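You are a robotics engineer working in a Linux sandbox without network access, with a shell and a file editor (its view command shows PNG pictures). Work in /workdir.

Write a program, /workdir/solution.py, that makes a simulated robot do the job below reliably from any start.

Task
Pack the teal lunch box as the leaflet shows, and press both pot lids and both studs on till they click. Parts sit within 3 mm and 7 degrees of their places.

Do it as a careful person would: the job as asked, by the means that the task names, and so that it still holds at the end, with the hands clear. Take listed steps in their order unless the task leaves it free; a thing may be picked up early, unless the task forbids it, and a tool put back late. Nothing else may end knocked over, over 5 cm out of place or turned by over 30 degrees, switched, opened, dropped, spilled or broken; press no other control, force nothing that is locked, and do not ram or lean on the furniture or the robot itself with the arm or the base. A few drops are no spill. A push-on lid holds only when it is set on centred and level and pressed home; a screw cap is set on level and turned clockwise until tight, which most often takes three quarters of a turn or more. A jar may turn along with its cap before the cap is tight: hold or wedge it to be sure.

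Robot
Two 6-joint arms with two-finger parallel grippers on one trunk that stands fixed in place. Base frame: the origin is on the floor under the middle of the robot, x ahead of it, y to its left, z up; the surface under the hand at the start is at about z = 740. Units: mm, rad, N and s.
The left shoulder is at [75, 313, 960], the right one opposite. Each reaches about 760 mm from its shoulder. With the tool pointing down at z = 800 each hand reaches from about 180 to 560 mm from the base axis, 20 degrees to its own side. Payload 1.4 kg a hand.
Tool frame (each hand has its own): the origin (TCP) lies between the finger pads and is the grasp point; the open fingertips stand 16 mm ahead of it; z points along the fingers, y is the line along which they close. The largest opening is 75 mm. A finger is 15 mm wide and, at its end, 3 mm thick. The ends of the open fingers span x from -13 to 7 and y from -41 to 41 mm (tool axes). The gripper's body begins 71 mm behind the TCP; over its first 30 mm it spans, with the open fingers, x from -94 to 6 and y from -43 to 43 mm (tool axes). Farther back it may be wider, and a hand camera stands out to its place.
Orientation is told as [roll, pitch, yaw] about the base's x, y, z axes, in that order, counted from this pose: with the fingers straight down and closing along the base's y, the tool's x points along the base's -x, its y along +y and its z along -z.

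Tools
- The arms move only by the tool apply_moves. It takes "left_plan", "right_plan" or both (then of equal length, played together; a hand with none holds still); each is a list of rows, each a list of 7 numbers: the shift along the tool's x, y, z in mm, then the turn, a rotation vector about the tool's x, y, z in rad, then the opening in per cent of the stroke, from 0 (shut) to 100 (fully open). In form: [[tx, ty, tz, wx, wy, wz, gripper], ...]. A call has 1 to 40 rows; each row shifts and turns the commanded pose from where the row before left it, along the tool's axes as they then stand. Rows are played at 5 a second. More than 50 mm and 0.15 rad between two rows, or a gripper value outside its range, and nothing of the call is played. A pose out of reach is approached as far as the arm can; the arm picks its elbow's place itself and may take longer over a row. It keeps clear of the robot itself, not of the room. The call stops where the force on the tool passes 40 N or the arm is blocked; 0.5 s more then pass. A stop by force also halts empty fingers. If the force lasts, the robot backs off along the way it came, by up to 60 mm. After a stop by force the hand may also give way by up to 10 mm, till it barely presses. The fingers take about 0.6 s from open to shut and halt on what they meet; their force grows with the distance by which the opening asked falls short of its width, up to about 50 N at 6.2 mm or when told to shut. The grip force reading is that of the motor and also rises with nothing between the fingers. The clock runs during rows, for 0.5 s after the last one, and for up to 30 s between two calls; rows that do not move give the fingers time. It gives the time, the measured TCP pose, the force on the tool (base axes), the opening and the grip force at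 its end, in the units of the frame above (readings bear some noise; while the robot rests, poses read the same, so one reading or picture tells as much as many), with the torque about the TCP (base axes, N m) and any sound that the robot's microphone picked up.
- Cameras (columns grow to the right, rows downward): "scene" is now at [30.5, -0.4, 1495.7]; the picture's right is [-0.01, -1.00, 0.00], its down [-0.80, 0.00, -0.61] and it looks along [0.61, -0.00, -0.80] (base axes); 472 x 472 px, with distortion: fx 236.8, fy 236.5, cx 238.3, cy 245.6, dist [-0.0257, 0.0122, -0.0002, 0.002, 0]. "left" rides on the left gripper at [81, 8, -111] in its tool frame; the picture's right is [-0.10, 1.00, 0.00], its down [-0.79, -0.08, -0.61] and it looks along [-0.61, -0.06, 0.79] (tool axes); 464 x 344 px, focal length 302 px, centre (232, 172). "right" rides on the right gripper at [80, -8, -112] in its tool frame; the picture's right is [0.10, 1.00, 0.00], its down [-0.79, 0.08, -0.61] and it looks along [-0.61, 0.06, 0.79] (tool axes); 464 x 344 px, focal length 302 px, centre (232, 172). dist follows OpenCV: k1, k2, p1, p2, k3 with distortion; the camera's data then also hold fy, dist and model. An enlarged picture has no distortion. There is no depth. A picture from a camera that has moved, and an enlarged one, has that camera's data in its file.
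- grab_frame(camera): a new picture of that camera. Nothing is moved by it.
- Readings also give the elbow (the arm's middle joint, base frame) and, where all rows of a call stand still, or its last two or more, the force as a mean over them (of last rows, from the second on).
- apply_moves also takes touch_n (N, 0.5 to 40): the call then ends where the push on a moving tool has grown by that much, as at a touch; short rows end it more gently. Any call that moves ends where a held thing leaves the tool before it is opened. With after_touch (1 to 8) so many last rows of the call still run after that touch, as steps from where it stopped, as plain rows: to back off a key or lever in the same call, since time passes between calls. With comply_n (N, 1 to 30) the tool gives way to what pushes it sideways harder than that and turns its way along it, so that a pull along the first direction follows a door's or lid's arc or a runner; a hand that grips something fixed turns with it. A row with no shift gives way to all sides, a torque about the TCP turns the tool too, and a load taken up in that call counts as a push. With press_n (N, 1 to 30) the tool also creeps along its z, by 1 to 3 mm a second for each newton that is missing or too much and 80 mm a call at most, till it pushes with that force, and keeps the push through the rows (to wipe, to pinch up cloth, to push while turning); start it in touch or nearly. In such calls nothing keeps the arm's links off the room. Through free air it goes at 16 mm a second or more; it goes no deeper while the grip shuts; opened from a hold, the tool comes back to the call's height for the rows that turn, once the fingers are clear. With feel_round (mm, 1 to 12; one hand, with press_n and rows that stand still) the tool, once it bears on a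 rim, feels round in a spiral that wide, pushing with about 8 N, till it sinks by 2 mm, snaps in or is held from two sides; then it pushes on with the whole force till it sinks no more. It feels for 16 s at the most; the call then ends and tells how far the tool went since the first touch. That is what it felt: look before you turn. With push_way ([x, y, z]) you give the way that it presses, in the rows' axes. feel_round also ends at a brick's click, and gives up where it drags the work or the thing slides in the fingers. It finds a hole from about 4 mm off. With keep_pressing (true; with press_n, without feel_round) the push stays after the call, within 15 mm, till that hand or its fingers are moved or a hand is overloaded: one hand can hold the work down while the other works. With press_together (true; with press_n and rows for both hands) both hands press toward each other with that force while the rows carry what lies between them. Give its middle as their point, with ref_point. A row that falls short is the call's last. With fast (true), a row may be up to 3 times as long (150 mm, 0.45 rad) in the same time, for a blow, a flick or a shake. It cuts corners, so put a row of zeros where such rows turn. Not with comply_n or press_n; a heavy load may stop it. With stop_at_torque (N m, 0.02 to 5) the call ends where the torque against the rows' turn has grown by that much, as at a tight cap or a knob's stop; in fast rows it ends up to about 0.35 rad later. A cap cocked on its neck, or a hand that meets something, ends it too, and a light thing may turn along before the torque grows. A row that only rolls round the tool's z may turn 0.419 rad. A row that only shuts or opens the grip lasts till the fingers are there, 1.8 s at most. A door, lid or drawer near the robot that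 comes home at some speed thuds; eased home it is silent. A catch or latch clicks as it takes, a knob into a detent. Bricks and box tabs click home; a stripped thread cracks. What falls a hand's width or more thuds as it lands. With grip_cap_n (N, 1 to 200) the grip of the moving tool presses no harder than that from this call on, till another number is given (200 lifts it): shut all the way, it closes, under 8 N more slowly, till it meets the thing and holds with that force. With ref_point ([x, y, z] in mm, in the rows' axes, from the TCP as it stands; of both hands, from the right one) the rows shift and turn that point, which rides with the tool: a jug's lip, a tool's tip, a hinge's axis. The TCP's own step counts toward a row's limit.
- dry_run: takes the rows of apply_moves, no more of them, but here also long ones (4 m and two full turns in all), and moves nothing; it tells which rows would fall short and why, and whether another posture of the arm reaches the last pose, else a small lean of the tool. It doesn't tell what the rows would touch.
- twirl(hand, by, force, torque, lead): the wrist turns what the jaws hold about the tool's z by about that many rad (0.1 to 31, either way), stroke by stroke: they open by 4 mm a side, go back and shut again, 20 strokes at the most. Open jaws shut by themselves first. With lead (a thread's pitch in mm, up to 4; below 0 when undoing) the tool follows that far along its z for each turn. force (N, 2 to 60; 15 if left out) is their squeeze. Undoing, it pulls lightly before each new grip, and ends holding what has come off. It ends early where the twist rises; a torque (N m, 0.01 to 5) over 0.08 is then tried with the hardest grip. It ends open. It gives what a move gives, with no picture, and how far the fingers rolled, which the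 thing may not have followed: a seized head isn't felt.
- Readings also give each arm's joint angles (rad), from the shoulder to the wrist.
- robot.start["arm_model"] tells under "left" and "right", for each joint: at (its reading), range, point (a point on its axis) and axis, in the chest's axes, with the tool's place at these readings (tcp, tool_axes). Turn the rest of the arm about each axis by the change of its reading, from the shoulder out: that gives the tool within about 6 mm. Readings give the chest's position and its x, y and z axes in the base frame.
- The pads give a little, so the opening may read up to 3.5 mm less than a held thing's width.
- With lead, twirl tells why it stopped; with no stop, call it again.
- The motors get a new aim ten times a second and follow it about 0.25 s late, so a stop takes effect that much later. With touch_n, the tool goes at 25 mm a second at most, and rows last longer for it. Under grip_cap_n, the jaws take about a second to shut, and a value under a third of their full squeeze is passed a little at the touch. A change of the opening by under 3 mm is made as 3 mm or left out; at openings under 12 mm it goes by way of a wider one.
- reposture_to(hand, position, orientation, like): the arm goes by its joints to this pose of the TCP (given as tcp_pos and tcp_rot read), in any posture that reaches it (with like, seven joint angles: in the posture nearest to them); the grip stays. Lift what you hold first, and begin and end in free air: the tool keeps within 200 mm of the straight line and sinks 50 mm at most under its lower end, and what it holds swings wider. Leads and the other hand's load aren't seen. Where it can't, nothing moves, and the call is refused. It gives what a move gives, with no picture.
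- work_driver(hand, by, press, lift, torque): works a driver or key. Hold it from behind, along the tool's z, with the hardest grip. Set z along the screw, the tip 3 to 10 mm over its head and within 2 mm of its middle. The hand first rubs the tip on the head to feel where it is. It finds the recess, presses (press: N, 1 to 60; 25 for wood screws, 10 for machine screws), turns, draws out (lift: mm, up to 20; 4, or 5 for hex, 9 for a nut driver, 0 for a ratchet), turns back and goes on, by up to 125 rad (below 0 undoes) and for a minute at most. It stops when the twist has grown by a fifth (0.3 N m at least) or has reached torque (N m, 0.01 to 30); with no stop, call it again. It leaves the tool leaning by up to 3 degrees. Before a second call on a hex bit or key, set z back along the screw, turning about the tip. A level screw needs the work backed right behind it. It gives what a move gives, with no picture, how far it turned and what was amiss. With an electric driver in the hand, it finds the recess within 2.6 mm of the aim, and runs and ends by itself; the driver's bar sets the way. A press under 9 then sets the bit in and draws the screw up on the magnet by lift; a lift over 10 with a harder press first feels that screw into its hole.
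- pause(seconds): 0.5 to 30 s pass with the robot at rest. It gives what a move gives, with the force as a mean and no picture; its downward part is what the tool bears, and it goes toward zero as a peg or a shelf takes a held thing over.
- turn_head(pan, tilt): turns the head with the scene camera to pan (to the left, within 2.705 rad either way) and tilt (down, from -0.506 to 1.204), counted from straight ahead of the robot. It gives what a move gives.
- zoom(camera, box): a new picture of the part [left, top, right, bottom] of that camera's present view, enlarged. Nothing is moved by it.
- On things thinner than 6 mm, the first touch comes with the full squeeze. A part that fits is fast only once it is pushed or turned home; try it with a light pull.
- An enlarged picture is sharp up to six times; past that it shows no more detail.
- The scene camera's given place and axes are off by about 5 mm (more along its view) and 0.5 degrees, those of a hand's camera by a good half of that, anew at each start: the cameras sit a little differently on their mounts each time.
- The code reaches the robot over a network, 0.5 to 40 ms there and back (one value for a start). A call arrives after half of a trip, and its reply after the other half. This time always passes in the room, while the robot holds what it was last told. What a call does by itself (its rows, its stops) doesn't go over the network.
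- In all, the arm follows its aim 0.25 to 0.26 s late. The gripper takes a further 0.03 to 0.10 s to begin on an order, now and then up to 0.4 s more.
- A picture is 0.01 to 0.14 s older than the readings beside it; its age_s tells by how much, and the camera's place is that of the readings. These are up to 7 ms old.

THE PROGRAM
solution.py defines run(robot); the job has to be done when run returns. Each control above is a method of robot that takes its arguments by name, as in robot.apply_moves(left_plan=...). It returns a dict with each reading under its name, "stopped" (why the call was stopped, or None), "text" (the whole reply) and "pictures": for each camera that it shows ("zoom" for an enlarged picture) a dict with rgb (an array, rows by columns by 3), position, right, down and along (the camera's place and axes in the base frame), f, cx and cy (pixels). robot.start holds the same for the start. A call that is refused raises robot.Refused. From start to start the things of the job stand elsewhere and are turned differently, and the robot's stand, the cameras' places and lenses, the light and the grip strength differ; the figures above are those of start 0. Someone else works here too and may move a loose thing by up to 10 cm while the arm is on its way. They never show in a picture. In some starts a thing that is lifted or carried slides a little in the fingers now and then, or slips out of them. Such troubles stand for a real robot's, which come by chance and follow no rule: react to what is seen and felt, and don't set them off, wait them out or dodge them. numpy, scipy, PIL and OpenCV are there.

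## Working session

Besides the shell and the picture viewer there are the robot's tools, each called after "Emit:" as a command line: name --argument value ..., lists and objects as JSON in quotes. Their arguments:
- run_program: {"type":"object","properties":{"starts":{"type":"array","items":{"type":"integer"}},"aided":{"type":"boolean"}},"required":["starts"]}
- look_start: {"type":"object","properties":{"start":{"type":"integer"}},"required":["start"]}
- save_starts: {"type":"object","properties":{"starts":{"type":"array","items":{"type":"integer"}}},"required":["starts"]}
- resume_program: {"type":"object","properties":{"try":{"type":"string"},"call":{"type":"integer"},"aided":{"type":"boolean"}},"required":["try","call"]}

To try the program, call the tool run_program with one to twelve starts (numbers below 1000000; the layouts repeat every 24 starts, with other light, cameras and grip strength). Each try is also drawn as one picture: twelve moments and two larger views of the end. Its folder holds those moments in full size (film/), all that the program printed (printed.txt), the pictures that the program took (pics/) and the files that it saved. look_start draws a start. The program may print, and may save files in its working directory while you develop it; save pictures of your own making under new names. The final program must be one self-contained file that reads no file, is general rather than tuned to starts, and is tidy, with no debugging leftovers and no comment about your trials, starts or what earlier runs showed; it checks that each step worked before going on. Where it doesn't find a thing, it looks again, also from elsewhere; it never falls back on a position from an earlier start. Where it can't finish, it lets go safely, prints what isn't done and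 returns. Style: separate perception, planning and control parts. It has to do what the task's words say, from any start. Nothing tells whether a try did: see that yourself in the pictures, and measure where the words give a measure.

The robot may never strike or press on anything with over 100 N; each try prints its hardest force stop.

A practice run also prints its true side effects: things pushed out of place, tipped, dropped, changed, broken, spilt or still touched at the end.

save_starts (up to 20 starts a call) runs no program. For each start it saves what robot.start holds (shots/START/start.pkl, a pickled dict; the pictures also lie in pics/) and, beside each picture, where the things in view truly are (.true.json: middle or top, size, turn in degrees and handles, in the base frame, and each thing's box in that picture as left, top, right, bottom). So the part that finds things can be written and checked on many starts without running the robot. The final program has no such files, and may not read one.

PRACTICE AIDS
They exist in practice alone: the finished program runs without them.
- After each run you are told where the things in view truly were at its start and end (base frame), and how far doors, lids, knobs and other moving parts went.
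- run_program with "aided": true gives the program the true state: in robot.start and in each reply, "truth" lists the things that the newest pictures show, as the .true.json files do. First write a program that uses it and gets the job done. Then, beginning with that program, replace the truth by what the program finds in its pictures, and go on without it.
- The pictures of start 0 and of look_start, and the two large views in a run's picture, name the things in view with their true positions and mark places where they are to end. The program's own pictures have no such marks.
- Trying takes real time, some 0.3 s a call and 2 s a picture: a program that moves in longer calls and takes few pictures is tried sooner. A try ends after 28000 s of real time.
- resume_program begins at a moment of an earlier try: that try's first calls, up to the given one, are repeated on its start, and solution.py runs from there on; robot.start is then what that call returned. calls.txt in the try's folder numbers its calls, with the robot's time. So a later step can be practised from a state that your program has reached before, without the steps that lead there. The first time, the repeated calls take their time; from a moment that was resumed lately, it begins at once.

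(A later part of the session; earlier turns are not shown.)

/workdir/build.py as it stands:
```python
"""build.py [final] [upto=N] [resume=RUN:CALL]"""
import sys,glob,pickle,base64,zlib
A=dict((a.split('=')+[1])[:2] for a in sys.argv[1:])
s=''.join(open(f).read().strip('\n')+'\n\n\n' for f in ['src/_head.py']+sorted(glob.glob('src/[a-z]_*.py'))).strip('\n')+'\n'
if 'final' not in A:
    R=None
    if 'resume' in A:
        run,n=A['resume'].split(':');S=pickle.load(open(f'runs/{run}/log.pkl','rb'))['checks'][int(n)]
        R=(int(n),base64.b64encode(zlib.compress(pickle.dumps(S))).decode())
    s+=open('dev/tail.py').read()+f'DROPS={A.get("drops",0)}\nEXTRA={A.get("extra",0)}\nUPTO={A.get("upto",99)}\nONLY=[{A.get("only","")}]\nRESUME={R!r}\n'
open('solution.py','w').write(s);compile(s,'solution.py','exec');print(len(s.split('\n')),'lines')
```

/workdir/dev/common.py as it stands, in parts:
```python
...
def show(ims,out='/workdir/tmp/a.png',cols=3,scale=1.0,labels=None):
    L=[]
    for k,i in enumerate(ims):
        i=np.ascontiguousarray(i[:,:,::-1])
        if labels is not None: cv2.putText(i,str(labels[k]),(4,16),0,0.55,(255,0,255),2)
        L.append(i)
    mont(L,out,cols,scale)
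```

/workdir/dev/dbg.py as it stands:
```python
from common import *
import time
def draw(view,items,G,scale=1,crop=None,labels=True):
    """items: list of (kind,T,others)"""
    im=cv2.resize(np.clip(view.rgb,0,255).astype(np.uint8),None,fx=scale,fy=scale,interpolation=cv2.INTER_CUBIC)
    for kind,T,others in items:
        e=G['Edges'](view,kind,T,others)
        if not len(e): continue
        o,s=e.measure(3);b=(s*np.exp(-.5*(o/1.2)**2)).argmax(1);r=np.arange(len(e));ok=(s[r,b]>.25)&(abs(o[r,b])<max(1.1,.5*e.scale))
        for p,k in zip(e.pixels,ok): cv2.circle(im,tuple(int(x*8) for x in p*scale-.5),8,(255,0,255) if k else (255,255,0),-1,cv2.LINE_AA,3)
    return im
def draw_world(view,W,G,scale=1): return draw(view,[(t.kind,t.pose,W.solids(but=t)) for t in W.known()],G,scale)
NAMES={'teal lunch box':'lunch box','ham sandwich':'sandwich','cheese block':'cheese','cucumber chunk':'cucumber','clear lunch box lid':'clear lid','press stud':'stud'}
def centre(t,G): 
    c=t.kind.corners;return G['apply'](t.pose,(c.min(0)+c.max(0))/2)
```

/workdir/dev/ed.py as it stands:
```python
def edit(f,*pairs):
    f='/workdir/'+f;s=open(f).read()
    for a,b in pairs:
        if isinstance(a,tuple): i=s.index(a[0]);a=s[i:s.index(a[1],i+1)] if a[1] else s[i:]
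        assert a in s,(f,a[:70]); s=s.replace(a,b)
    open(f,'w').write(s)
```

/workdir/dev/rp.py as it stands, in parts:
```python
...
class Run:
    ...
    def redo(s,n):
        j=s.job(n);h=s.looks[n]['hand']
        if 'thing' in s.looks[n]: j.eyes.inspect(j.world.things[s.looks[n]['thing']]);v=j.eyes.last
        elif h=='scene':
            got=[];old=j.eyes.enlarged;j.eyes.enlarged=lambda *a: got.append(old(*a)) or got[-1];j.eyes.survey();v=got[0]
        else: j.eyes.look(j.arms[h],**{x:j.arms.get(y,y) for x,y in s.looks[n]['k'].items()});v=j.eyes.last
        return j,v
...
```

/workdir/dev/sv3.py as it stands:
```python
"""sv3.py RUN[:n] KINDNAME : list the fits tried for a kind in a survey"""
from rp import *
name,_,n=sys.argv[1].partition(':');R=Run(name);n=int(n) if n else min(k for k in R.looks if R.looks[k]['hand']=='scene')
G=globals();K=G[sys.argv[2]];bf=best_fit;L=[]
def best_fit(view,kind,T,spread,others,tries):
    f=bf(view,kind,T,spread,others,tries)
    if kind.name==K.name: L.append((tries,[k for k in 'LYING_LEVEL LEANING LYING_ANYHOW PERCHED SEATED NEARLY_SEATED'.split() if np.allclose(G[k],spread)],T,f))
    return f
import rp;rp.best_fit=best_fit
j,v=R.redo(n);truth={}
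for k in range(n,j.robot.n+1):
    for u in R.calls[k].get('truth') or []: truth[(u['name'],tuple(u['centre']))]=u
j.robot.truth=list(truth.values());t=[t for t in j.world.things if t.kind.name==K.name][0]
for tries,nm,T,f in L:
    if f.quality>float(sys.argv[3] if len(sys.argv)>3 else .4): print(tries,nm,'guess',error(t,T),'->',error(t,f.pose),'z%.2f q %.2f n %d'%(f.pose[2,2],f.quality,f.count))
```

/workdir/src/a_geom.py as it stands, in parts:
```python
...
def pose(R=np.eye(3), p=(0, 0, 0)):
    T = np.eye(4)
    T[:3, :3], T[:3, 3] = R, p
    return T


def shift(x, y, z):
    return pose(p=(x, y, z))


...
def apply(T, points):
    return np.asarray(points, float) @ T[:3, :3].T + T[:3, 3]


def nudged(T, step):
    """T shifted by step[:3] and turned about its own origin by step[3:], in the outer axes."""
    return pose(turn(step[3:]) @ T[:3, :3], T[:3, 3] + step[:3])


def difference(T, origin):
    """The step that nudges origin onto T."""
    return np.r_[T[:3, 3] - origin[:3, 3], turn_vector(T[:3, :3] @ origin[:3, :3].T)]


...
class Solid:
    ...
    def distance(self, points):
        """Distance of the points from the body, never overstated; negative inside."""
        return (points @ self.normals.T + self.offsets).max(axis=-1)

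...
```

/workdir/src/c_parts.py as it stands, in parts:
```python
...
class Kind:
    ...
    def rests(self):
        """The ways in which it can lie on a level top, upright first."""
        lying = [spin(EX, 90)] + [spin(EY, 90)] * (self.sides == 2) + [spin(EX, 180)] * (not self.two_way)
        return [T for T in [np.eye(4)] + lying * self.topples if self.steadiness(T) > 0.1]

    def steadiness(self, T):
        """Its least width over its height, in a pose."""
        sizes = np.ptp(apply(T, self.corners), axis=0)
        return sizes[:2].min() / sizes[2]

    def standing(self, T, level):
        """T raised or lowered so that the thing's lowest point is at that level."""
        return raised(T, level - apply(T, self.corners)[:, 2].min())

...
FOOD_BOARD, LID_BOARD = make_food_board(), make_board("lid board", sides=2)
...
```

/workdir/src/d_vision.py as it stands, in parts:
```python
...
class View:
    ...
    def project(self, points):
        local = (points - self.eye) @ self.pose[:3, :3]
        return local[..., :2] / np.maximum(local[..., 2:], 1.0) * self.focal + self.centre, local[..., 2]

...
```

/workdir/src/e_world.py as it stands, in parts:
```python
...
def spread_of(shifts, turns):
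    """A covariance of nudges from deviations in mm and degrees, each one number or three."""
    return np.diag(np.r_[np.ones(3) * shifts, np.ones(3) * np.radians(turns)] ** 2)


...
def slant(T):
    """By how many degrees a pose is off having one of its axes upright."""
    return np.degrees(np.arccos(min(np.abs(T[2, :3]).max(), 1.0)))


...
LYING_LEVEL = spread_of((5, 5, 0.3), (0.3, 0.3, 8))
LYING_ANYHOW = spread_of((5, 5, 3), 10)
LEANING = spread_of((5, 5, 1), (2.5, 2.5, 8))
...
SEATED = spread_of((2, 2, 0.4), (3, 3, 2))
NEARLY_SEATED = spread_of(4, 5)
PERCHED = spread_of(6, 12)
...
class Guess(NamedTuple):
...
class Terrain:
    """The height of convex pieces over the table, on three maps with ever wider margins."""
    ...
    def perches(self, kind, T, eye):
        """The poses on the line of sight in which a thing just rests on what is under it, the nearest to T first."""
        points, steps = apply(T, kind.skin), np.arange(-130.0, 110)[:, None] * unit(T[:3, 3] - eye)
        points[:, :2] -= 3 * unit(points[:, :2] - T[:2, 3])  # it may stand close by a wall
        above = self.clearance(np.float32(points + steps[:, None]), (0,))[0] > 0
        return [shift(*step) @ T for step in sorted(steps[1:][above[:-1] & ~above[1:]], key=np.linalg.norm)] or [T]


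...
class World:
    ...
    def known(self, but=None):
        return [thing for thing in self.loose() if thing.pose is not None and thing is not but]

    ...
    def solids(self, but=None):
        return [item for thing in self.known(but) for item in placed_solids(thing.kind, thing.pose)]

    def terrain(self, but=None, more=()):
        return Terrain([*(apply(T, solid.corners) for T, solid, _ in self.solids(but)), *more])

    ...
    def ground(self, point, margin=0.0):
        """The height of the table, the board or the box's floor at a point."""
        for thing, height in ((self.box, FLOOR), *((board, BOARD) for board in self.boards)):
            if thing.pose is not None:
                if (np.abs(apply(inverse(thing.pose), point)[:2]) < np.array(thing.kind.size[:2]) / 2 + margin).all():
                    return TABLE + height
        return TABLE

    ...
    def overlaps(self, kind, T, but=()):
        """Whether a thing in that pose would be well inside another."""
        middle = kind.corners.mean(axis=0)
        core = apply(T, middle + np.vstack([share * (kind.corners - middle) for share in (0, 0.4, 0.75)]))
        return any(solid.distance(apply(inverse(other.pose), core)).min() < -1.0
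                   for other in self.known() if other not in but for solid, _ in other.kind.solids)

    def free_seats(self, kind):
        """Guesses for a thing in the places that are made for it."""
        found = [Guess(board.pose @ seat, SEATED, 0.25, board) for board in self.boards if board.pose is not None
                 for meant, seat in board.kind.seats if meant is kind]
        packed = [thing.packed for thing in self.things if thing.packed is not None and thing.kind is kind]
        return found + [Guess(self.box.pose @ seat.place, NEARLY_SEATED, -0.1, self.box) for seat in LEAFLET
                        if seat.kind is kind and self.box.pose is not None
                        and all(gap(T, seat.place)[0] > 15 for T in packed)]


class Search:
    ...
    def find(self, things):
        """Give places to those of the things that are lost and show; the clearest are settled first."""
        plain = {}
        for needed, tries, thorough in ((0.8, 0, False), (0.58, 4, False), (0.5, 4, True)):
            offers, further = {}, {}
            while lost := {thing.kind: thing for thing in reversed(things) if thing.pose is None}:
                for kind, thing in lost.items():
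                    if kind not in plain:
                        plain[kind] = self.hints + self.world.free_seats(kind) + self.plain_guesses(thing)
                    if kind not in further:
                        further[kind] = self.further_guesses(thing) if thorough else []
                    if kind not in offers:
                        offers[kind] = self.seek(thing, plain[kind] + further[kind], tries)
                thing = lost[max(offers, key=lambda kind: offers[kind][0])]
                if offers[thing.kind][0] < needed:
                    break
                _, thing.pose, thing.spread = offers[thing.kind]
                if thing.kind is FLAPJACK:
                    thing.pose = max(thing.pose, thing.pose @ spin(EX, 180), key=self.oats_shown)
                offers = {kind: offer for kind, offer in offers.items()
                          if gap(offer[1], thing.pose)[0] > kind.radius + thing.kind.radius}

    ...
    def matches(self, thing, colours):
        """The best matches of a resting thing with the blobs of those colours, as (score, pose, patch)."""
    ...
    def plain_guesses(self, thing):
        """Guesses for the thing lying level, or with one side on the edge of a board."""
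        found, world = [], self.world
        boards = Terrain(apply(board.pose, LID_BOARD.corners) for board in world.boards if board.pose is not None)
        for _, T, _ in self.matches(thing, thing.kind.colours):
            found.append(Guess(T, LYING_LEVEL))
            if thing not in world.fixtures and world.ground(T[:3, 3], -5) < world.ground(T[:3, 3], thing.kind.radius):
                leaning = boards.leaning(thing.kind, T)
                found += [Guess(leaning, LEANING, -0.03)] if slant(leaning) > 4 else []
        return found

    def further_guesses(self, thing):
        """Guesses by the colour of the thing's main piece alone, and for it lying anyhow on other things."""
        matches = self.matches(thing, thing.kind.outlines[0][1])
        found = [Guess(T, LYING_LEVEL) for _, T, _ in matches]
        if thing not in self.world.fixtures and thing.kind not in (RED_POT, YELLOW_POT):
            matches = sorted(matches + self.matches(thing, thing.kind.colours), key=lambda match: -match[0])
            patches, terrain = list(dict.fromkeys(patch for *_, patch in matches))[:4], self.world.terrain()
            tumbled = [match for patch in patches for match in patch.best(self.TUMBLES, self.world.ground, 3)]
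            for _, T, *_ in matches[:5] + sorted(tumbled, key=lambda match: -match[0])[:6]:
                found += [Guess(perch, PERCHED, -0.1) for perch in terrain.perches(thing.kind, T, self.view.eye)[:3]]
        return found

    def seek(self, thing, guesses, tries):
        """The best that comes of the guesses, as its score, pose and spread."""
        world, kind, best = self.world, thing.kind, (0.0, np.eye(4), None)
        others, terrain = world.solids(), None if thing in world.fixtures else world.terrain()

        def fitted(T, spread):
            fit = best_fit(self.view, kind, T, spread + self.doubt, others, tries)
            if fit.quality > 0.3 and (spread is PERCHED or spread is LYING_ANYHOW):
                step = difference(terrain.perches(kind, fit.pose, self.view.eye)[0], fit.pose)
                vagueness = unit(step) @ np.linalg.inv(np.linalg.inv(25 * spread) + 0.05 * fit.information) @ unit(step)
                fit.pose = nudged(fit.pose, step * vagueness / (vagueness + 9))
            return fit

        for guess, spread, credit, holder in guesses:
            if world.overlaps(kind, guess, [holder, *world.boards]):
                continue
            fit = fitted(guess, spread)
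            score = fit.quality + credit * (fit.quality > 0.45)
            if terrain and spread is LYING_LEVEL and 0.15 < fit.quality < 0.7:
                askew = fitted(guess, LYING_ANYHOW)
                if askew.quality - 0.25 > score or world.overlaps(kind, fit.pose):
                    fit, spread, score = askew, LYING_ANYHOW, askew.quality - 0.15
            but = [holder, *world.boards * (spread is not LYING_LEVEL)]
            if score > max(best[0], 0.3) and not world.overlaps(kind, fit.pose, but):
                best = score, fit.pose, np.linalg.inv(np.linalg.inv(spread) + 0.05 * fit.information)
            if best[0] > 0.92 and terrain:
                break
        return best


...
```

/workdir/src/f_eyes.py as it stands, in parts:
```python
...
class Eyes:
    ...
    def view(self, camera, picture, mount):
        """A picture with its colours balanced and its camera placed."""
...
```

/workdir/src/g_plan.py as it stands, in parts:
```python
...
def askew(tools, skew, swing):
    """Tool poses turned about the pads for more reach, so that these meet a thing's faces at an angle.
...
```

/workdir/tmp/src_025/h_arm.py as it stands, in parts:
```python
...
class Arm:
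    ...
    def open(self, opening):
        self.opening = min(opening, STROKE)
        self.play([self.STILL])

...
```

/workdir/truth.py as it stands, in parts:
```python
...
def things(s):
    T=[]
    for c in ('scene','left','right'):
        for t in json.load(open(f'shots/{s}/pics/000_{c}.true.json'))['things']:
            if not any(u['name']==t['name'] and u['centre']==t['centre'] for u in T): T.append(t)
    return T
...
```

```bash
cd /workdir; cat src/i_job.py src/h_arm.py
```

```text
# ----------------------------------------------------------------------------------------------
# Control: the job, step by step
# ----------------------------------------------------------------------------------------------

class Job:
    ATTEMPTS = 10  # for any one step

    def __init__(self, robot):
        self.robot, self.world = robot, World()
        self.arms = {hand: Arm(robot, hand) for hand in HANDS}
        self.eyes = Eyes(robot, self.world)
        self.planner = Planner(self.world, {hand: arm.mount for hand, arm in self.arms.items()})
        self.done = {}  # seat: the thing that is in it
        self.leeway = dict.fromkeys(LEAFLET, 1.8)  # mm, for a part that nothing guides; it grows with each try

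    def do(self):
        """Tells whether all seats were filled; either way the hands end empty and clear."""
        finished = (self.persist(self.prepare) and all(self.persist(self.fill, seat) for seat in CONTENTS)
                    and self.persist(self.review) and all(self.persist(self.fill, seat) for seat in LEAFLET))
        self.persist(self.retire)
        return finished

    def persist(self, step, *arguments):
        """Repeat a step till it tells that it has worked."""
        troubled = False
        for _ in range(self.ATTEMPTS):
            try:
                if troubled:
                    self.recover()
                troubled = False
                if step(*arguments):
                    return True
            except Trouble as trouble:
                print(f"Trying again: {trouble}")
                troubled = True
        return False

    def recover(self):
        """Get both hands clear of all things, and empty unless they are seen to hold their load; then look anew."""
        for arm in self.arms.values():
            if arm.load is None and not arm.opening:
                arm.open(arm.width + 10)
            self.rise(arm)
            if arm.load is not None and arm.width < min(3.0, arm.load.width - 4):
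                arm.load.lose(arm.pose)
                arm.load = None
            if arm.load is not None and arm.load not in self.eyes.look(arm):
                self.put_aside(arm)
        self.survey()

    def retire(self):
        for arm in self.arms.values():
            if arm.load is not None:
                self.put_aside(arm)
        self.clear()
        return True

    # Getting about

    def travel(self, arm, goal):
        """Bring the hand above a pose, clear of all things."""
        if arm.load is None:
            arm.opening = STROKE
        arm.move(*self.planner.route(arm.hand, arm.pose, goal, arm.load), rest=1)

    def rise(self, arm):
        arm.move(self.planner.route(arm.hand, arm.pose, arm.pose, arm.load)[0], stride=18)

    def clear(self, but=None):
        for arm in self.arms.values():
            if arm is not but and gap(arm.pose, arm.park)[0] > 60:
                self.travel(arm, arm.park)

    def use(self, hand):
        self.clear(but=self.arms[hand])
        return self.arms[hand]

    def use_nearer(self, point):
        return self.use("left" if point[1] > 0 else "right")

    # Looking

    def prepare(self):
        """Find the things, and learn the arms' errors from the box. Tells whether that stood still meanwhile."""
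        box = self.world.box
        self.world.forget()
        for arm in self.arms.values():
            arm.mount.forget()
        self.eyes.face_table()
        self.survey()
        before = box.pose
        if before is None or not all(self.calibrate(self.use(hand)) for hand in reversed(HANDS)):
            return False
        self.survey()
        if box.pose is None or np.any(np.array(gap(box.pose, before)) > (6.0, 3.0)):
            return False
        self.scout(self.world.things)
        return True

    def calibrate(self, arm):
        """Tells whether the hand has seen the box from several sides."""
        views = (self.regard(arm, self.world.box.pose[:3, 3], 250, roll, gauge=True) for roll in (0.0, 1.2, -1.2))
        return sum(self.world.box in seen for seen in views) >= 2

    def survey(self):
        self.clear()
        self.eyes.survey()

    def regard(self, arm, point, distance, roll=0.0, gauge=False):
        """Look at a point with a hand's camera. Gives the known things that are seen."""
        viewpoint = self.planner.viewpoint(arm.hand, point, distance, roll)
        if viewpoint is None:
            return set()
        self.travel(arm, viewpoint)
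        return self.eyes.look(arm, gauge)

    def scout(self, things):
        """Search the table with the hands' cameras while any of the things is lost."""
        spots = [thing.spot for thing in things if thing.pose is None and thing.spot is not None]
        for point in spots + self.planner.lookouts():
            if any(thing.pose is None for thing in things):
                self.regard(self.use_nearer(point), point, 280)
                Search(self.world, self.eyes.last).find(self.world.lost())

    def find(self, thing, hints):
        """Look for a thing that the last picture did not bear out: in that picture, then from elsewhere."""
        thing.lose(hints[0].pose)
        Search(self.world, self.eyes.last, hints=hints).find([thing])
        if thing.pose is None:
            self.regard(self.use_nearer(thing.spot), thing.spot, 260)
            Search(self.world, self.eyes.last, hints=hints).find([thing])
        if thing.pose is not None:
            self.eyes.missed.discard(thing)

    def review(self):
        """Look at the loose food once more, and count it as not yet packed till it is found to sit right."""
        for seat in [seat for seat in self.done if not seat.entry]:
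            self.world.unpack(self.done.pop(seat))
            self.allow(seat)
        self.clear()
        self.eyes.inspect(self.world.box)
        for thing in [thing for thing, fit in self.eyes.fits.items() if thing.kind.soft and fit.quality < 0.35]:
            self.find(thing, [Guess(thing.pose, LYING_LEVEL, 0.15)])
        return True

    def watch(self, arm, *things):
        """Look, and make sure that the load and those things are seen, and that nothing has gone from its place."""
        seen = self.eyes.look(arm)
        self.eyes.missed |= set(things) - seen - self.eyes.unclear
        if arm.load not in seen:
            raise Trouble(f"the {arm.load} is not seen in the fingers")
        if self.eyes.missed:
            raise Trouble(f"the {next(iter(self.eyes.missed))} is not where it was")

    # Filling a seat

    def goal(self, seat):
        if self.world.box.pose is None:
            raise Trouble("the lunch box is not found")
        return self.world.box.pose @ (seat.pose if seat.base is None else self.done[seat.base].packed @ seat.pose)

    def fill(self, seat):
        """Bring a part one leg nearer to a seat. Tells whether one is in it."""
        if not self.filled(seat):
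            self.carry(seat)
        return self.filled(seat)

    def filled(self, seat):
        for thing in self.world.loose(seat.kind):
            if seat not in self.done and (thing.clicked if seat.snap else self.sits(thing, seat)):
                thing.pose = thing.pose if self.sits(thing, seat) else self.goal(seat)
                self.world.pack(thing)
                self.done[seat], self.eyes.unclear = thing, set()
        return seat in self.done

    def sits(self, thing, seat):
        if thing.pose is None:
            return False
        distance, angle = gap(thing.pose, thing.kind.likest(self.goal(seat), thing.pose))
        return distance < (4.0 if seat.entry else self.leeway[seat]) and angle < 5.0

    def allow(self, seat):
        self.leeway[seat] = min(self.leeway[seat] + 0.2, 2.8)

    def carry(self, seat):
        arm, direct = next((arm for arm in self.arms.values() if arm.load is not None), None), True
        if arm is None:
            thing, leg = self.choose(seat)
            arm, direct = self.use(leg.hand), leg.direct and not (seat.snap and abs(leg.skew) > 8)
            if not self.take(arm, thing, leg):
                return
        turned = self.planner.put_down(arm.hand, arm.load, self.goal(seat)) if direct else None
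        if turned is None or not self.put_in(arm, seat, turned):
            spot, handover = self.planner.change_of_grip(arm.hand, arm.load, self.goal(seat))
            if handover is None:
                self.set_down(arm, spot)
            else:
                self.hand_over(arm, handover)

    def choose(self, seat):
        """The part that is best taken for a seat, and how."""
        free = self.world.loose(seat.kind)
        if self.eyes.missed or any(thing.pose is None for thing in free):
            self.survey()
        if all(thing.pose is None for thing in free):
            self.scout(free[:1])
        legs = [(thing, self.planner.first_leg(thing, self.goal(seat))) for thing in free if thing.pose is not None]
        legs = [(thing, leg) for thing, leg in legs if leg is not None]
        if not legs:
            raise Trouble(f"no {seat} is found that can be taken")
        return min(legs, key=lambda item: item[1].cost)

    def take(self, arm, thing, leg):
        """Pick a thing up; but not if, from near by, it lies otherwise than was planned for."""
        planned = thing.pose
        self.travel(arm, leg.tool(planned))
        if thing not in self.eyes.look(arm):
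            self.find(thing, [Guess(planned, LYING_LEVEL, 0.15)])
            return False
        if self.eyes.missed or max(gap(thing.pose, planned)) > 10:
            return False
        target = leg.tool(thing.pose)
        arm.opening = self.planner.opening(target, leg.width + leg.spare, thing, least=6)
        arm.settle(within_reach(arm.mount, raised(target, arm.height(target) - 8)), 2.0)
        self.seize(arm, thing, leg)
        up = (arm.pose @ thing.grip @ inverse(thing.pose))[:3, 2]
        arm.move([shift(*12 * up) @ arm.pose], stride=6)
        self.rise(arm)
        self.watch(arm)
        return True

    def seize(self, arm, thing, leg):
        """From just short of a thing, bring the fingers about it and shut them."""
        target = leg.tool(thing.pose)
        arm.move([target], stride=12)
        arm.settle(target, 1.5)
        if apply(thing.pose, thing.kind.corners)[:, 2].max() < self.world.ground(thing.pose[:3, 3]) + 6:
            arm.move([raised(target, -5)], stride=3, free=False)  # a plate lies so low that the tips must touch down
        lag = nudged(np.eye(4), difference(inverse(target) @ arm.pose, np.eye(4)) * (1, 0, 1, 0, 1, 0))
        arm.shut(thing.kind.squeeze)
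        swing = leg.swing * np.clip((arm.width + 1.5 - leg.width) / (leg.spare + 1e-6), 0, 1)  # as much as is left
        grip = inverse(askew(thing.pose @ leg.grasp, 0, swing) @ lag) @ thing.pose
        if leg.skew:
            arm.move([tipped(thing, arm.pose, grip)], stride=4, free=False)
        if not leg.width - (15 if thing.kind.soft else 5.5) < arm.width < leg.width + 3 + leg.spare:
            raise Trouble(f"the fingers did not close on the {thing}")
        aslant = thing.kind is DIVIDER or slant(thing.pose) > 2 or leg.spare > 0
        thing.grip, thing.spread, thing.width, arm.load = grip, HELD + TURNED * aslant, leg.width, thing

    def hand_over(self, giver, leg):
        """Pass the load to the other hand, in the air."""
        thing, taker = giver.load, self.arms[leg.hand]
        self.travel(giver, leg.offer)
        self.watch(giver)
        grip = thing.grip
        self.travel(taker, giver.pose @ grip @ leg.grasp @ shift(0, 0, -BACK_OFF))
        thing.pose, thing.spread, thing.grip = giver.pose @ grip, OFFERED, None
        try:
            for distance in (55, 25):
                taker.settle(thing.pose @ leg.grasp @ shift(0, 0, -distance), 2.0)
                if thing not in self.eyes.look(taker, partner=giver):
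                    raise Trouble(f"the {thing} is not seen by the hand that is to take it")
            taker.open(leg.width + PASSING + 2)
            self.seize(taker, thing, leg)
        finally:
            keeper, other = (giver, taker) if taker.load is None else (taker, giver)
            if keeper is giver:
                thing.grip, thing.spread = grip, HELD + TURNED
            other.load = None
            other.open(max(other.opening, other.width + PASSING))
            other.move([other.pose @ shift(0, 0, -BACK_OFF)], stride=12)
        self.clear(but=taker)
        self.watch(taker)

    def put_aside(self, arm):
        self.set_down(arm, self.planner.change_of_grip(arm.hand, arm.load, arm.load.pose)[0])

    def set_down(self, arm, spot):
        """Put the load on a free spot of the table; with none, back where it was taken."""
        spot = None if spot is None else self.planner.put_down(arm.hand, arm.load, spot)
        spot = arm.load.pose if spot is None else spot
        self.travel(arm, spot @ inverse(arm.load.grip))
        self.eyes.look(arm)
        target = spot @ inverse(arm.load.grip)
        arm.settle(raised(target, 8), 2.0)
        arm.move([raised(target, 0.5)], stride=4, free=False)
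        self.let_go(arm, spot[2, 3])

    def put_in(self, arm, seat, turned):
        """Bring the load into its seat and let it go. Tells whether it went in."""
        thing, above = arm.load, seat.entry + 5 if seat.entry else 36

        def target(height=0.0):
            return raised(thing.kind.likest(self.goal(seat), turned) @ inverse(thing.grip), height)

        self.travel(arm, turned @ inverse(thing.grip))
        self.watch(arm, self.world.box)
        arm.settle(target(arm.height(target()) - 6), 2.0)
        for scatter in (1.0, 1.5, 2.0):
            arm.move([target(above)], stride=12)
            self.watch(arm)
            arm.settle(target(above), 1.5)
            if arm.insert(target(seat.snap), seat.entry - seat.snap, scatter) if seat.entry else self.place(arm, target):
                thing.clicked = seat.snap > 0 and arm.press(target())
                self.allow(seat)
                self.let_go(arm, self.goal(seat)[2, 3])
                return True
            thing.spread = HELD + TURNED
        self.rise(arm)
        return False

    def place(self, arm, target):
        """Lower a load with room about it to its target, by sight. Tells whether it is down."""
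        arm.move([target(1.5)], stride=8, free=False)
        if arm.height(target()) > 6.5:
            return False
        for tolerance in (0.8, 0.9, 1.0, 1.2, 1.5):
            self.eyes.look(arm, grip=False)
            if arm.miss(target(1.5), 0.2) < tolerance:
                break
            free = arm.height(target()) > 1.0
            arm.move([target(9)], [target(1.5)], stride=8, free=free)  # the joints stick on a short way, but not in a hop
        return True

    def let_go(self, arm, level):
        """Open the fingers, rise, and see how the thing lies; its origin should be at that level."""
        thing = arm.load
        left_at = arm.pose @ thing.grip
        resting = raised(levelled(left_at), level - left_at[2, 3])
        thing.pose, thing.spread, thing.grip, arm.load = resting, LET_GO, None, None
        arm.open(self.planner.opening(arm.pose, thing.width, thing, least=4))
        self.rise(arm)
        self.clear()
        if thing not in self.eyes.inspect(thing) and not thing.clicked:
            self.find(thing, [Guess(resting, LYING_LEVEL, 0.15), Guess(left_at, LYING_ANYHOW, 0.05)])


def run(robot):
    job = Job(robot)
    if not job.do():
        print("Not done:", ", ".join(str(seat) for seat in LEAFLET if seat not in job.done))


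# ----------------------------------------------------------------------------------------------
# Control: one arm
# ----------------------------------------------------------------------------------------------

class Trouble(Exception):
    """A step went otherwise than planned."""


class Arm:
    """Moves one tool to true poses."""

    STILL = np.zeros(6)
    ASIDES = np.array([(0, 0, 0), (0.7, 0.9, 0), (-0.7, -0.9, 0), (-0.9, 0.6, 0.6), (0.9, -0.6, -0.6),
                       (0, 1.8, 0), (0, -1.8, 0)])  # mm along the load's x and y, and degrees about the upright

    def __init__(self, robot, hand):
        self.robot, self.hand, self.load, self.opening = robot, hand, None, STROKE
        self.clicked = False
        self.note(robot.start)
        self.aim, self.doubt = self.reading, 1.0  # the commanded pose, and its variance over that of the arm's lag
        self.given_eye = inverse(self.reading) @ given_pose(robot.start["pictures"][hand])
        self.mount = ArmMount(hand, self.given_eye)
        side = 1 if hand == "left" else -1
        self.park = shift(190, 520 * side, 1020) @ spin(EZ, 35 * side) @ pose(DOWN)

    def note(self, reply):
        R = Rotation.from_euler("xyz", reply[self.hand + "_tcp_rot"]).as_matrix()
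        self.reading, self.width = pose(R @ DOWN, reply[self.hand + "_tcp_pos"]), reply[self.hand + "_gripper_width"]
        self.force = reply[self.hand + "_ft_force"]
        self.clicked |= any(sound in str(reply.get("heard")) for sound in ("snap", "click"))

    @property
    def pose(self):
        return self.mount.tool(self.mount.kinematics.joints(self.reading))

    @property
    def gape(self):
        """How far the fingers are apart; the pads give a little on what they hold."""
        return self.width + (self.load is not None)

    def play(self, steps, free=False, **options):
        """Run steps of the tool at the present opening. In free air, the readings tell where the aim lies."""
        for first in range(0, len(steps), 40):
            rows = [[*map(float, step), float(100 * self.opening / STROKE)] for step in steps[first:first + 40]]
            try:
                reply = self.robot.apply_moves(**{self.hand + "_plan": rows}, **options)
            except self.robot.Refused as refusal:
                raise Trouble(f"a move was refused: {refusal}") from refusal
            self.note(reply)
            for row in rows:
                self.aim = self.aim @ nudged(np.eye(4), np.array(row[:6]))
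            if reply["stopped"] or gap(self.aim, self.reading)[0] > (15 if free else 70):
                self.aim, self.doubt = self.reading, 9.0
            elif free:
                gain = self.doubt / (self.doubt + 1)
                self.aim, self.doubt = between(self.aim, self.reading, gain), gain + 0.15
            if reply["stopped"] and not options:
                raise Trouble(f"the {self.hand} arm was stopped: {reply['stopped']}")
            if "out of reach" in reply["text"]:
                self.aim, self.doubt = self.reading, 9.0
                raise Trouble(f"the {self.hand} arm does not reach there")
        return reply

    def move(self, *stretches, stride=45.0, rest=0, free=True):
        """Pass through stretches of poses, each in even rows of at most stride mm."""
        path = [self.aim]
        for stretch in stretches:
            poses = path[-1:] + [self.mount.reading(T) for T in stretch]
            lengths = [max(gap(A, B)[0] / stride, gap(A, B)[1] / 7.5) + 1e-6 for A, B in itertools.pairwise(poses)]
            run = np.r_[0, np.cumsum(lengths)]
            if run[-1] > 0.05 or stretch is stretches[-1]:
                marks = np.linspace(0, run[-1], 1 + int(np.ceil(run[-1])))[1:]
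                for index in np.interp(marks, run, np.arange(len(poses))):
                    before = min(int(index), len(poses) - 2)
                    path.append(between(poses[before], poses[before + 1], index - before))
        steps = [difference(inverse(A) @ B, np.eye(4)) for A, B in itertools.pairwise(path)]
        return self.play(steps + [self.STILL] * rest, free)

    def lowest(self, T):
        """The points of the load, or else of the pads, that are lowest with the tool at T."""
        if self.load is None:
            return np.array([(x, y * self.gape, PINCH) for x in (-10, 10) for y in (-0.5, 0.5)])
        points = apply(self.load.grip, self.load.kind.corners)
        heights = apply(T, points)[:, 2]
        return points[heights < heights.min() + 4]

    def lag(self, T):
        """Where the lowest points are, from where T has them."""
        points = self.lowest(T)
        return apply(self.pose, points) - apply(T, points)

    def miss(self, T, height_counts=0.5):
        return np.linalg.norm(self.lag(T) * (1, 1, height_counts), axis=1).max()

    def height(self, T):
        return self.lag(T)[:, 2].mean()

    def settle(self, T, tolerance, stride=25.0):
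        """Go straight to a pose, and correct until the readings are within the tolerance."""
        for _ in range(4):
            if self.miss(T) < tolerance:
                break
            self.move([T], stride=stride)

    def lower(self, T, level, entry):
        """Go down from a level over T, in short steps about the entry. Tells whether the load got well in."""
        while level > -1 and self.height(T) < level + (5.5 if self.force[2] > 3 else 9):
            step = min(11 if level < entry - 10 and self.height(T) < level + 3 else 4, level + 2)
            level -= step
            self.move([raised(T, level)], stride=step / 1.9, free=False)
        return self.height(T) < max(3.5, 0.37 * entry)

    def insert(self, T, entry, scatter):
        """Lower a close-fitting load to T; where it lands on an edge, try a little aside. Tells whether it is down."""
        for count, (x, y, yaw) in enumerate(self.ASIDES * (scatter, scatter, 1)):
            middle = T @ self.load.grip
            aside = nudged(middle, np.r_[middle[:3, :2] @ (x, y), 0, 0, np.radians(yaw)]) @ inverse(self.load.grip)
            level = self.height(T)
            if count:
                self.move([raised(aside, level + 3)], stride=6, free=False)
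            if self.lower(aside, level, entry):
                return True
        return False

    def open(self, opening):
        self.opening = min(opening, STROKE)
        self.play([self.STILL])

    def shut(self, squeeze):
        self.opening, self.clicked = 0.0, False
        self.play([self.STILL], grip_cap_n=squeeze)
        self.play([self.STILL])

    def press(self, T):
        """Bear down below T, harder step by step, till something clicks; then ease off. Tells whether it clicked."""
        with contextlib.suppress(Trouble):  # a stop by force ends the push
            for depth in (*range(4, 24, 4), *range(26, 60, 6)):
                if not self.clicked and self.force[2] < 30:
                    self.move([raised(T, -depth)], stride=2 + depth // 24, free=False)
        self.move([raised(T, max(self.height(T), 0) + 0.5)], stride=8, free=False)
        return self.clicked
```

```bash
cd /workdir; python3 - <<'E'
exec(open('dev/ed.py').read())
edit('src/e_world.py',
(('        found, world = [], self.world\n        boards','        return found\n\n    def further'),
'''        found, world = [], self.world
        boards = Terrain(apply(board.pose, LID_BOARD.corners) for board in world.boards if board.pose is not None)
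        for _, T, _ in self.matches(thing, thing.kind.colours):
            low, high = (world.ground(T[:3, 3], way * thing.kind.radius) for way in (-1, 1))
            if thing in world.fixtures or low == high:
                found.append(Guess(T, LYING_LEVEL))
                continue
            ray = T[:3, 3] - self.view.eye
            below, midway, above = (shift(*ray * (thing.kind.standing(T, level) - T)[2, 3] / ray[2]) @ T
                                    for level in (low, (low + high) / 2, high))
            leaning = boards.leaning(thing.kind, midway)
            found += [Guess(above, LYING_LEVEL)] if world.ground(above[:3, 3], 4) == high else []
            found += [Guess(below, LYING_LEVEL)] if world.ground(below[:3, 3]) == low else []
            found += [Guess(leaning, LEANING, -0.03)] if slant(leaning) > 4 else []
'''),
("            fit = best_fit(self.view, kind, T, spread + self.doubt, others, tries)\n",
 "            fit = best_fit(self.view, kind, T, spread + doubt, others, tries)\n"),
("        others, terrain = world.solids(), None if thing in world.fixtures else world.terrain()\n",
 "        others, terrain = world.solids(), None if thing in world.fixtures else world.terrain()\n        doubt = self.doubt + spread_of((1.5 * tries, 1.5 * tries, 0), 0)\n"),
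("            if terrain and spread is LYING_LEVEL and 0.15 < fit.quality < 0.7:","            if terrain and tries and spread is LYING_LEVEL and 0.15 < fit.quality < 0.6:"),
("if askew.quality - 0.25 > score or world.overlaps(kind, fit.pose):","if askew.quality - 0.2 > score:"),
("askew.quality - 0.15","askew.quality - 0.1"))
E
export OMP_NUM_THREADS=1; python3 build.py >/dev/null; cd dev; (python3 sv2.py 026_start{48..57} > ../tmp/o1 2>&1 & python3 sv2.py 026_start{58..59} 025_start33 025_start27 025_start25:533 025_start25:806 025_start32:129 025_start32:517 025_start27:179 > ../tmp/o2 2>&1; wait); cat ../tmp/o1 ../tmp/o2
```

```text
026_start48 21s 
026_start49 13s 
026_start50 19s 
026_start51 21s 
026_start52 14s 
026_start53 12s icepac:[-12.  -6.  16.] 0/86
026_start54 19s 
026_start55 11s 
026_start56 24s stu1:[ 0. -0.  1.] 90/180
026_start57 14s 
026_start58 15s 
026_start59 17s 
025_start33 18s 
025_start27 19s san1:[ 1. -0.  2.] 18/13
025_start25:533 1s redpotlid:[-5.  0.  6.] 2/0 stu1:[-4.  2.  0.] 0/0
025_start25:806 12s clelid:[-9. -0. 13.] 6/7 div0:LOST stu1:[-5.  2.  0.] 0/0
025_start32:129 1s icepac:[ 6.  0. 12.] 90/90
025_start32:517 3s redpotlid:[-3. -1.  6.] 3/0
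025_start27:179 6s 
```

```bash
cd /workdir/dev; export OMP_NUM_THREADS=1; (python3 sv3.py 026_start53 ICE_PACK .4 > ../tmp/o1 2>&1; python3 sv3.py 025_start32:129 ICE_PACK .4 >> ../tmp/o1 2>&1) & (python3 sv3.py 025_start25:806 CLEAR_LID .35 >../tmp/o2; python3 sv3.py 025_start25:533 RED_LID .5 >>../tmp/o2) ; wait; head -30 ../tmp/o1; echo; head -30 ../tmp/o2
```

```text
0 ['LYING_LEVEL'] guess  ERR[ 3.9  4.1 -1.5] tilt 0/86 ->  ERR[ 4.9  5.  -1.4] tilt 0/86 z0.00 q 0.59 n 60
0 ['LYING_LEVEL'] guess  ERR[-12.1  -7.   16.1] tilt 0/86 ->  ERR[-12.5  -5.9  16.1] tilt 0/86 z1.00 q 0.84 n 60
0 ['LEANING'] guess  ERR[-16.7 -10.2  16.5] tilt 35/86 ->  ERR[-24.  -12.9  16.1] tilt 34/86 z0.83 q 0.46 n 54
0 ['LYING_LEVEL'] guess  ERR[-12.1  -5.1  16.1] tilt 0/86 ->  ERR[-12.5  -6.   16.1] tilt 0/86 z1.00 q 0.84 n 59
0 ['NEARLY_SEATED'] guess  ERR[ -3.9  16.4 -31.8] tilt 0/90 ->  ERR[ -3.1  18.2 -31.1] tilt 1/90 z1.00 q 0.50 n 37
0 ['LYING_LEVEL'] guess  ERR[ 5.   1.  11.9] tilt 0/90 ->  ERR[ 5.6  0.5 11.9] tilt 0/90 z-0.00 q 0.64 n 37
0 ['LYING_LEVEL'] guess  ERR[11.3  1.3 11.9] tilt 0/90 ->  ERR[10.2  0.7 11.9] tilt 0/90 z-0.00 q 0.45 n 37
0 ['LYING_LEVEL'] guess  ERR[ 22.8  16.9 -31.8] tilt 0/90 ->  ERR[ 23.9  22.  -31.8] tilt 0/90 z1.00 q 0.49 n 40
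4 [] guess  ERR[ -3.9  16.4 -31.8] tilt 0/90 ->  ERR[  6.2  19.5 -29.5] tilt 2/90 z1.00 q 0.57 n 37
4 [] guess  ERR[ 5.   1.  11.9] tilt 0/90 ->  ERR[ 5.6  0.5 11.9] tilt 0/90 z-0.00 q 0.64 n 37
4 [] guess  ERR[11.3  1.3 11.9] tilt 0/90 ->  ERR[10.1  0.7 11.9] tilt 0/90 z-0.00 q 0.46 n 37
4 [] guess  ERR[11.3  1.3 11.9] tilt 0/90 ->  ERR[-23.8  -5.1  59.5] tilt 1/90 z-0.01 q 0.48 n 36
4 [] guess  ERR[ 22.8  16.9 -31.8] tilt 0/90 ->  ERR[ 23.9  22.  -31.8] tilt 0/90 z1.00 q 0.49 n 40
4 [] guess  ERR[ 22.8  16.9 -31.8] tilt 0/90 ->  ERR[-9.  16.6 10.6] tilt 15/90 z0.97 q 0.53 n 44

0 ['NEARLY_SEATED'] guess  ERR[-14.    2.  -10.8] tilt 0/7 ->  ERR[-6.8  0.8 -5.5] tilt 3/7 z1.00 q 0.36 n 54
4 [] guess  ERR[-9.2 -6.6 10. ] tilt 0/7 ->  ERR[-9.4 -0.  12.8] tilt 6/7 z0.99 q 0.90 n 55
4 [] guess  ERR[-9.2 -6.6 10. ] tilt 0/7 ->  ERR[-9.4 -0.  12.8] tilt 6/7 z0.99 q 0.90 n 55
4 [] guess  ERR[-8.7 -4.4 10. ] tilt 0/7 ->  ERR[-9.4 -0.  12.8] tilt 6/7 z0.99 q 0.90 n 55
4 [] guess  ERR[-8.7 -4.4 10. ] tilt 0/7 ->  ERR[-9.4 -0.  12.8] tilt 6/7 z0.99 q 0.90 n 55
0 ['NEARLY_SEATED'] guess  ERR[-0.7 -0.4 -0.8] tilt 0/0 ->  ERR[-4.6  0.1  6. ] tilt 2/0 z1.00 q 0.93 n 74
```

```bash
cd /workdir; python3 - <<'E'
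exec(open('dev/ed.py').read())
edit('src/e_world.py',
("if slant(leaning) > 4 else []","if slant(leaning) > 2 else []"),
("NEARLY_SEATED = spread_of(4, 5)","NEARLY_SEATED = spread_of((3, 3, 0.7), 3)"),
)
E
grep -n "def error" -A14 dev/tail.py; export OMP_NUM_THREADS=1; python3 build.py >/dev/null; cd dev;  python3 - <<'E'
from rp import *
R=Run('025_start32');j,v=R.redo(129)
for k in range(129,j.robot.n+1):
    for u in R.calls[k].get('truth') or []:
        if 'ice' in u['name']: print(k,u)
t=j.world.things[4];print(t,t.pose.round(2),j.world.box.pose.round(1))
W=j.world;im=draw(v,[(t.kind,t.pose,W.solids(but=t)) for t in W.known()],globals(),3);u,w=np.int32(v.project(t.pose[:3,3])[0]*3);show([im[w-250:w+250,u-350:u+350]])
E
```

```text
83:def error(t, T):
84-    """estimate minus truth, both from the box's middle, in the base's axes"""
85-    truth = getattr(JOB.robot, 'truth', None)
86-    if not isinstance(truth, list) or T is None or JOB.world.box.pose is None: return ''
87-    box = [u for u in truth if u['name'] == 'teal lunch box']; BOXTRUE[0] = box[0] if box else BOXTRUE[0]
88-    same = [u for u in truth if NAMES.get(u['name'], u['name']) == t.kind.name]
89-    if not same or BOXTRUE[0] is None: return ''
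90-    rel = middle(t, T) - middle(JOB.world.box, JOB.world.box.pose); u = min(same, key=lambda u: np.linalg.norm(rel - np.array(u['centre']) + BOXTRUE[0]['centre']))
91-    return f' ERR{rel - np.array(u["centre"]) + BOXTRUE[0]["centre"]} tilt {slant(T):.0f}/{u["tilt"]}'
92-@wrap(Eyes, 'inspect')
93-def _(old, e, thing):
94-    n = e.robot.n + 1; LOOKS[n] = dict(state=snapshot(JOB), hand='scene', thing=e.world.things.index(thing)); say(f'  inspect#{n}'); r = old(e, thing); TRACE[-1] += error(thing, thing.pose); return r
95-@wrap(Job, 'review')
96-def _(old, j):
97-    say('== review'); r = old(j)
129 {'name': 'ice pack', 'centre': [465.0, 79.0, 801.0], 'size': [138.0, 15.0, 50.0], 'yaw': -173.0, 'tilt': 90, 'foot_top_z': [794.0, 809.0]}
130 {'name': 'ice pack', 'centre': [465.0, 79.0, 801.0], 'size': [138.0, 15.0, 50.0], 'yaw': -173.0, 'tilt': 90, 'foot_top_z': [794.0, 809.0]}
131 {'name': 'ice pack', 'centre': [465.0, 79.0, 801.0], 'size': [138.0, 15.0, 50.0], 'yaw': -173.0, 'tilt': 90, 'foot_top_z': [794.0, 809.0]}
132 {'name': 'ice pack', 'centre': [465.0, 79.0, 801.0], 'size': [138.0, 15.0, 50.0], 'yaw': -173.0, 'tilt': 90, 'foot_top_z': [794.0, 809.0]}
133 {'name': 'ice pack', 'centre': [465.0, 79.0, 801.0], 'size': [138.0, 15.0, 50.0], 'yaw': -173.0, 'tilt': 90, 'foot_top_z': [794.0, 809.0]}
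134 {'name': 'ice pack', 'centre': [465.0, 79.0, 801.0], 'size': [138.0, 15.0, 50.0], 'yaw': -173.0, 'tilt': 90, 'foot_top_z': [794.0, 809.0]}
135 {'name': 'ice pack', 'centre': [465.0, 79.0, 801.0], 'size': [138.0, 15.0, 50.0], 'yaw': -173.0, 'tilt': 90, 'foot_top_z': [794.0, 809.0]}
136 {'name': 'ice pack', 'centre': [465.0, 79.0, 801.0], 'size': [138.0, 15.0, 50.0], 'yaw': -173.0, 'tilt': 90, 'foot_top_z': [794.0, 809.0]}
ice pack [[  0.   -1.   -0.1 466.1]
 [ -0.   -0.1   1.   78.8]
 [ -1.    0.   -0.  812.8]
 [  0.    0.    0.    1. ]] [[  0.    1.    0.  457.4]
 [ -1.    0.   -0.   62.3]
 [ -0.   -0.    1.  740. ]
 [  0.    0.    0.    1. ]]
```

View /workdir/tmp/a.png

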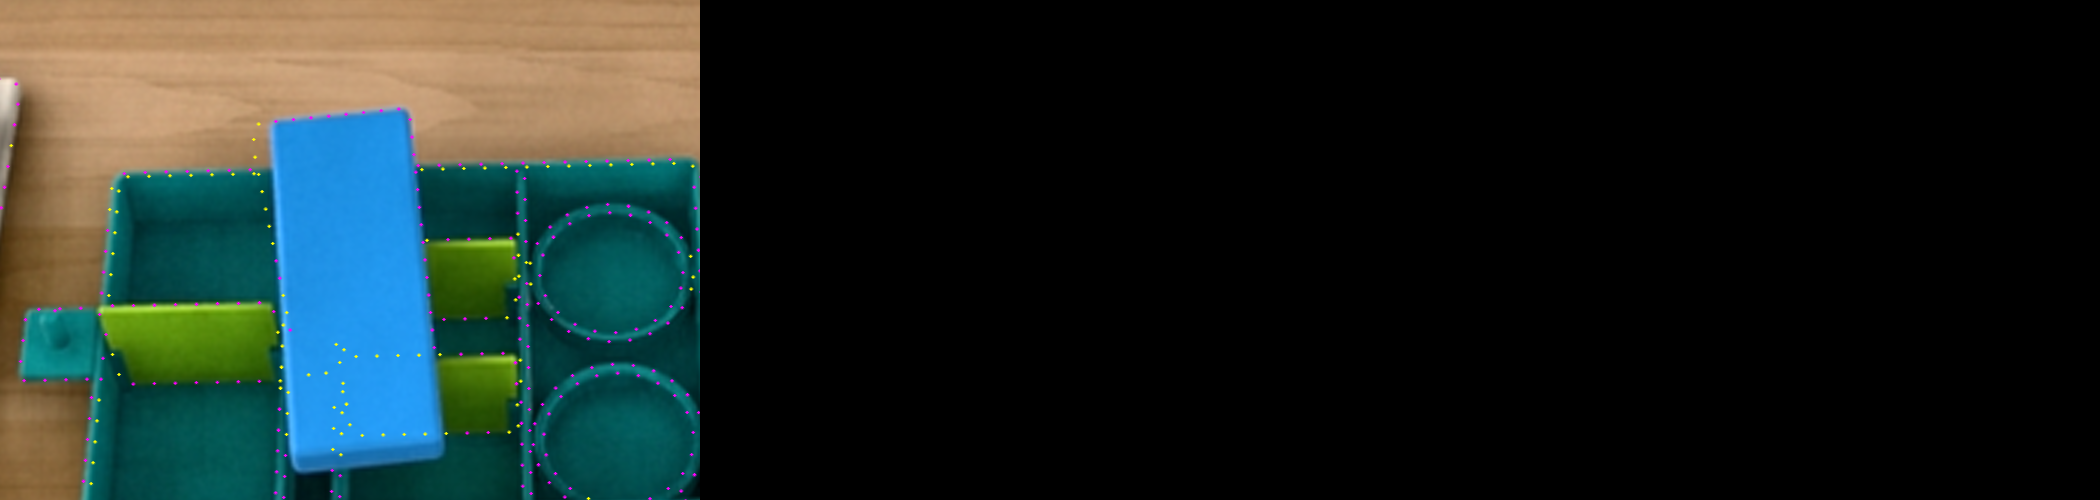

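```bash
cd /workdir; python3 - <<'E'
exec(open('dev/ed.py').read())
edit('src/c_parts.py',("if self.steadiness(T) > 0.1]","if self.steadiness(T) > 0.15]"))
edit('src/e_world.py',
("for needed, tries, thorough in ((0.8, 0, False), (0.58, 4, False), (0.5, 4, True)):","for needed, tries in ((0.8, 0), (0.58, 4), (0.5, 4)):"),
("                        further[kind] = self.further_guesses(thing) if thorough else []\n",
"                        thorough = needed < (0.55 if thing.spot is None else 0.8)\n                        further[kind] = self.further_guesses(thing) if thorough else []\n"),
("Guess(perch, PERCHED, -0.1)","Guess(perch, PERCHED, -0.14)"),
(("        def fitted(T, spread):","        for guess, spread, credit, holder in guesses:"),
'''        def fitted(T, spread):
            """The fit from a guess, and its spread. A thing's apparent size tells little of its distance."""
            fit = best_fit(self.view, kind, T, spread + doubt, others, tries)
            if fit.quality > 0.3:
                spread_after = np.linalg.inv(np.linalg.inv(spread) + 0.05 * fit.information)
                if spread is PERCHED or spread is LYING_ANYHOW:
                    ray = np.r_[0.012 * (fit.pose[:3, 3] - self.view.eye), 0, 0, 0]
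                    step = difference(terrain.perches(kind, fit.pose, self.view.eye)[0], fit.pose)
                    fit.pose = nudged(fit.pose, step * (ray @ ray) / (ray @ ray + 9 + 0.1 * step @ step))
                    spread_after += np.outer(ray, ray)
                return fit, spread_after
            return fit, spread

'''),
("            fit = fitted(guess, spread)\n","            fit, after = fitted(guess, spread)\n"),
("                askew = fitted(guess, LYING_ANYHOW)\n","                askew, askew_after = fitted(guess, LYING_ANYHOW)\n"),
("fit, spread, score = askew, LYING_ANYHOW, askew.quality - 0.1","fit, after, spread, score = askew, askew_after, LYING_ANYHOW, askew.quality - 0.1"),
("best = score, fit.pose, np.linalg.inv(np.linalg.inv(spread) + 0.05 * fit.information)","best = score, fit.pose, after"),
)
E
grep -n "steadiness" src/*.py; export OMP_NUM_THREADS=1; python3 build.py >/dev/null; cd dev; D=($(cat ../tmp/drops.txt)); (python3 sv2.py ${D[@]:0:8} 026_start53 > ../tmp/o1 2>&1 & python3 sv2.py ${D[@]:8} > ../tmp/o2 2>&1; wait); cat ../tmp/o1 ../tmp/o2
```

```text
src/c_parts.py:72:        return [T for T in [np.eye(4)] + lying * self.topples if self.steadiness(T) > 0.15]
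src/c_parts.py:74:    def steadiness(self, T):
src/g_plan.py:282:                    each = strain(self.mounts[hand], placed, T[:3, 3]) + tight + 0.15 / kind.steadiness(rest)
025_start25:125 1s icepac:[6. 1. 0.] 0/0 redpot:[ 5. -1.  0.] 1/0 san0:[4. 3. 0.] 0/0 che:[ 2. -0.  2.] 90/0 stu1:[-5.  2.  0.] 0/0
025_start25:169 3s redpot:[ 5. -1.  0.] 1/0 san0:[4. 3. 0.] 0/0 che:[ 2. -0.  2.] 90/0 stu1:[-5.  2.  0.] 0/0
025_start25:302 1s stu1:[-5.  2.  0.] 0/0
025_start25:533 1s stu1:[-4.  2.  0.] 0/0
025_start25:806 12s clelid:[-8. -0. 12.] 6/7 div0:LOST stu1:[-5.  2.  0.] 0/0
025_start27:130 3s yelpotlid:[ 1. -3. -4.] 2/0
025_start27:179 13s 
025_start27:338 1s 
026_start53 12s icepac:[-12.  -6.  16.] 0/86
025_start27:390 2s 
025_start32:129 3s 
025_start32:269 3s 
025_start32:517 3s 
025_start33:293 15s 
025_start33:586 3s 
025_start33:639 1s 
025_start33:759 1s 
```

```bash
cd /workdir/dev; export OMP_NUM_THREADS=1; python3 - <<'E'
from rp import *
R=Run('026_start53');n=min(k for k in R.looks if R.looks[k]['hand']=='scene');j,v=R.redo(n)
for u in R.calls[n].get('truth') or []:
        if 'ice' in u['name']: print(u)
t=j.world.things[4]
W=j.world;im=draw(v,[(t.kind,t.pose,W.solids(but=t)) for t in W.known()],globals(),3);u,w=np.int32(v.project(t.pose[:3,3])[0]*3);show([im[max(w-200,0):w+250,u-350:u+350]],cols=1)
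E
```

```text
{'name': 'ice pack', 'centre': [686.0, 464.0, 749.0], 'size': [138.0, 15.0, 50.0], 'yaw': 120.0, 'tilt': 86, 'foot_top_z': [740.0, 759.0]}
```

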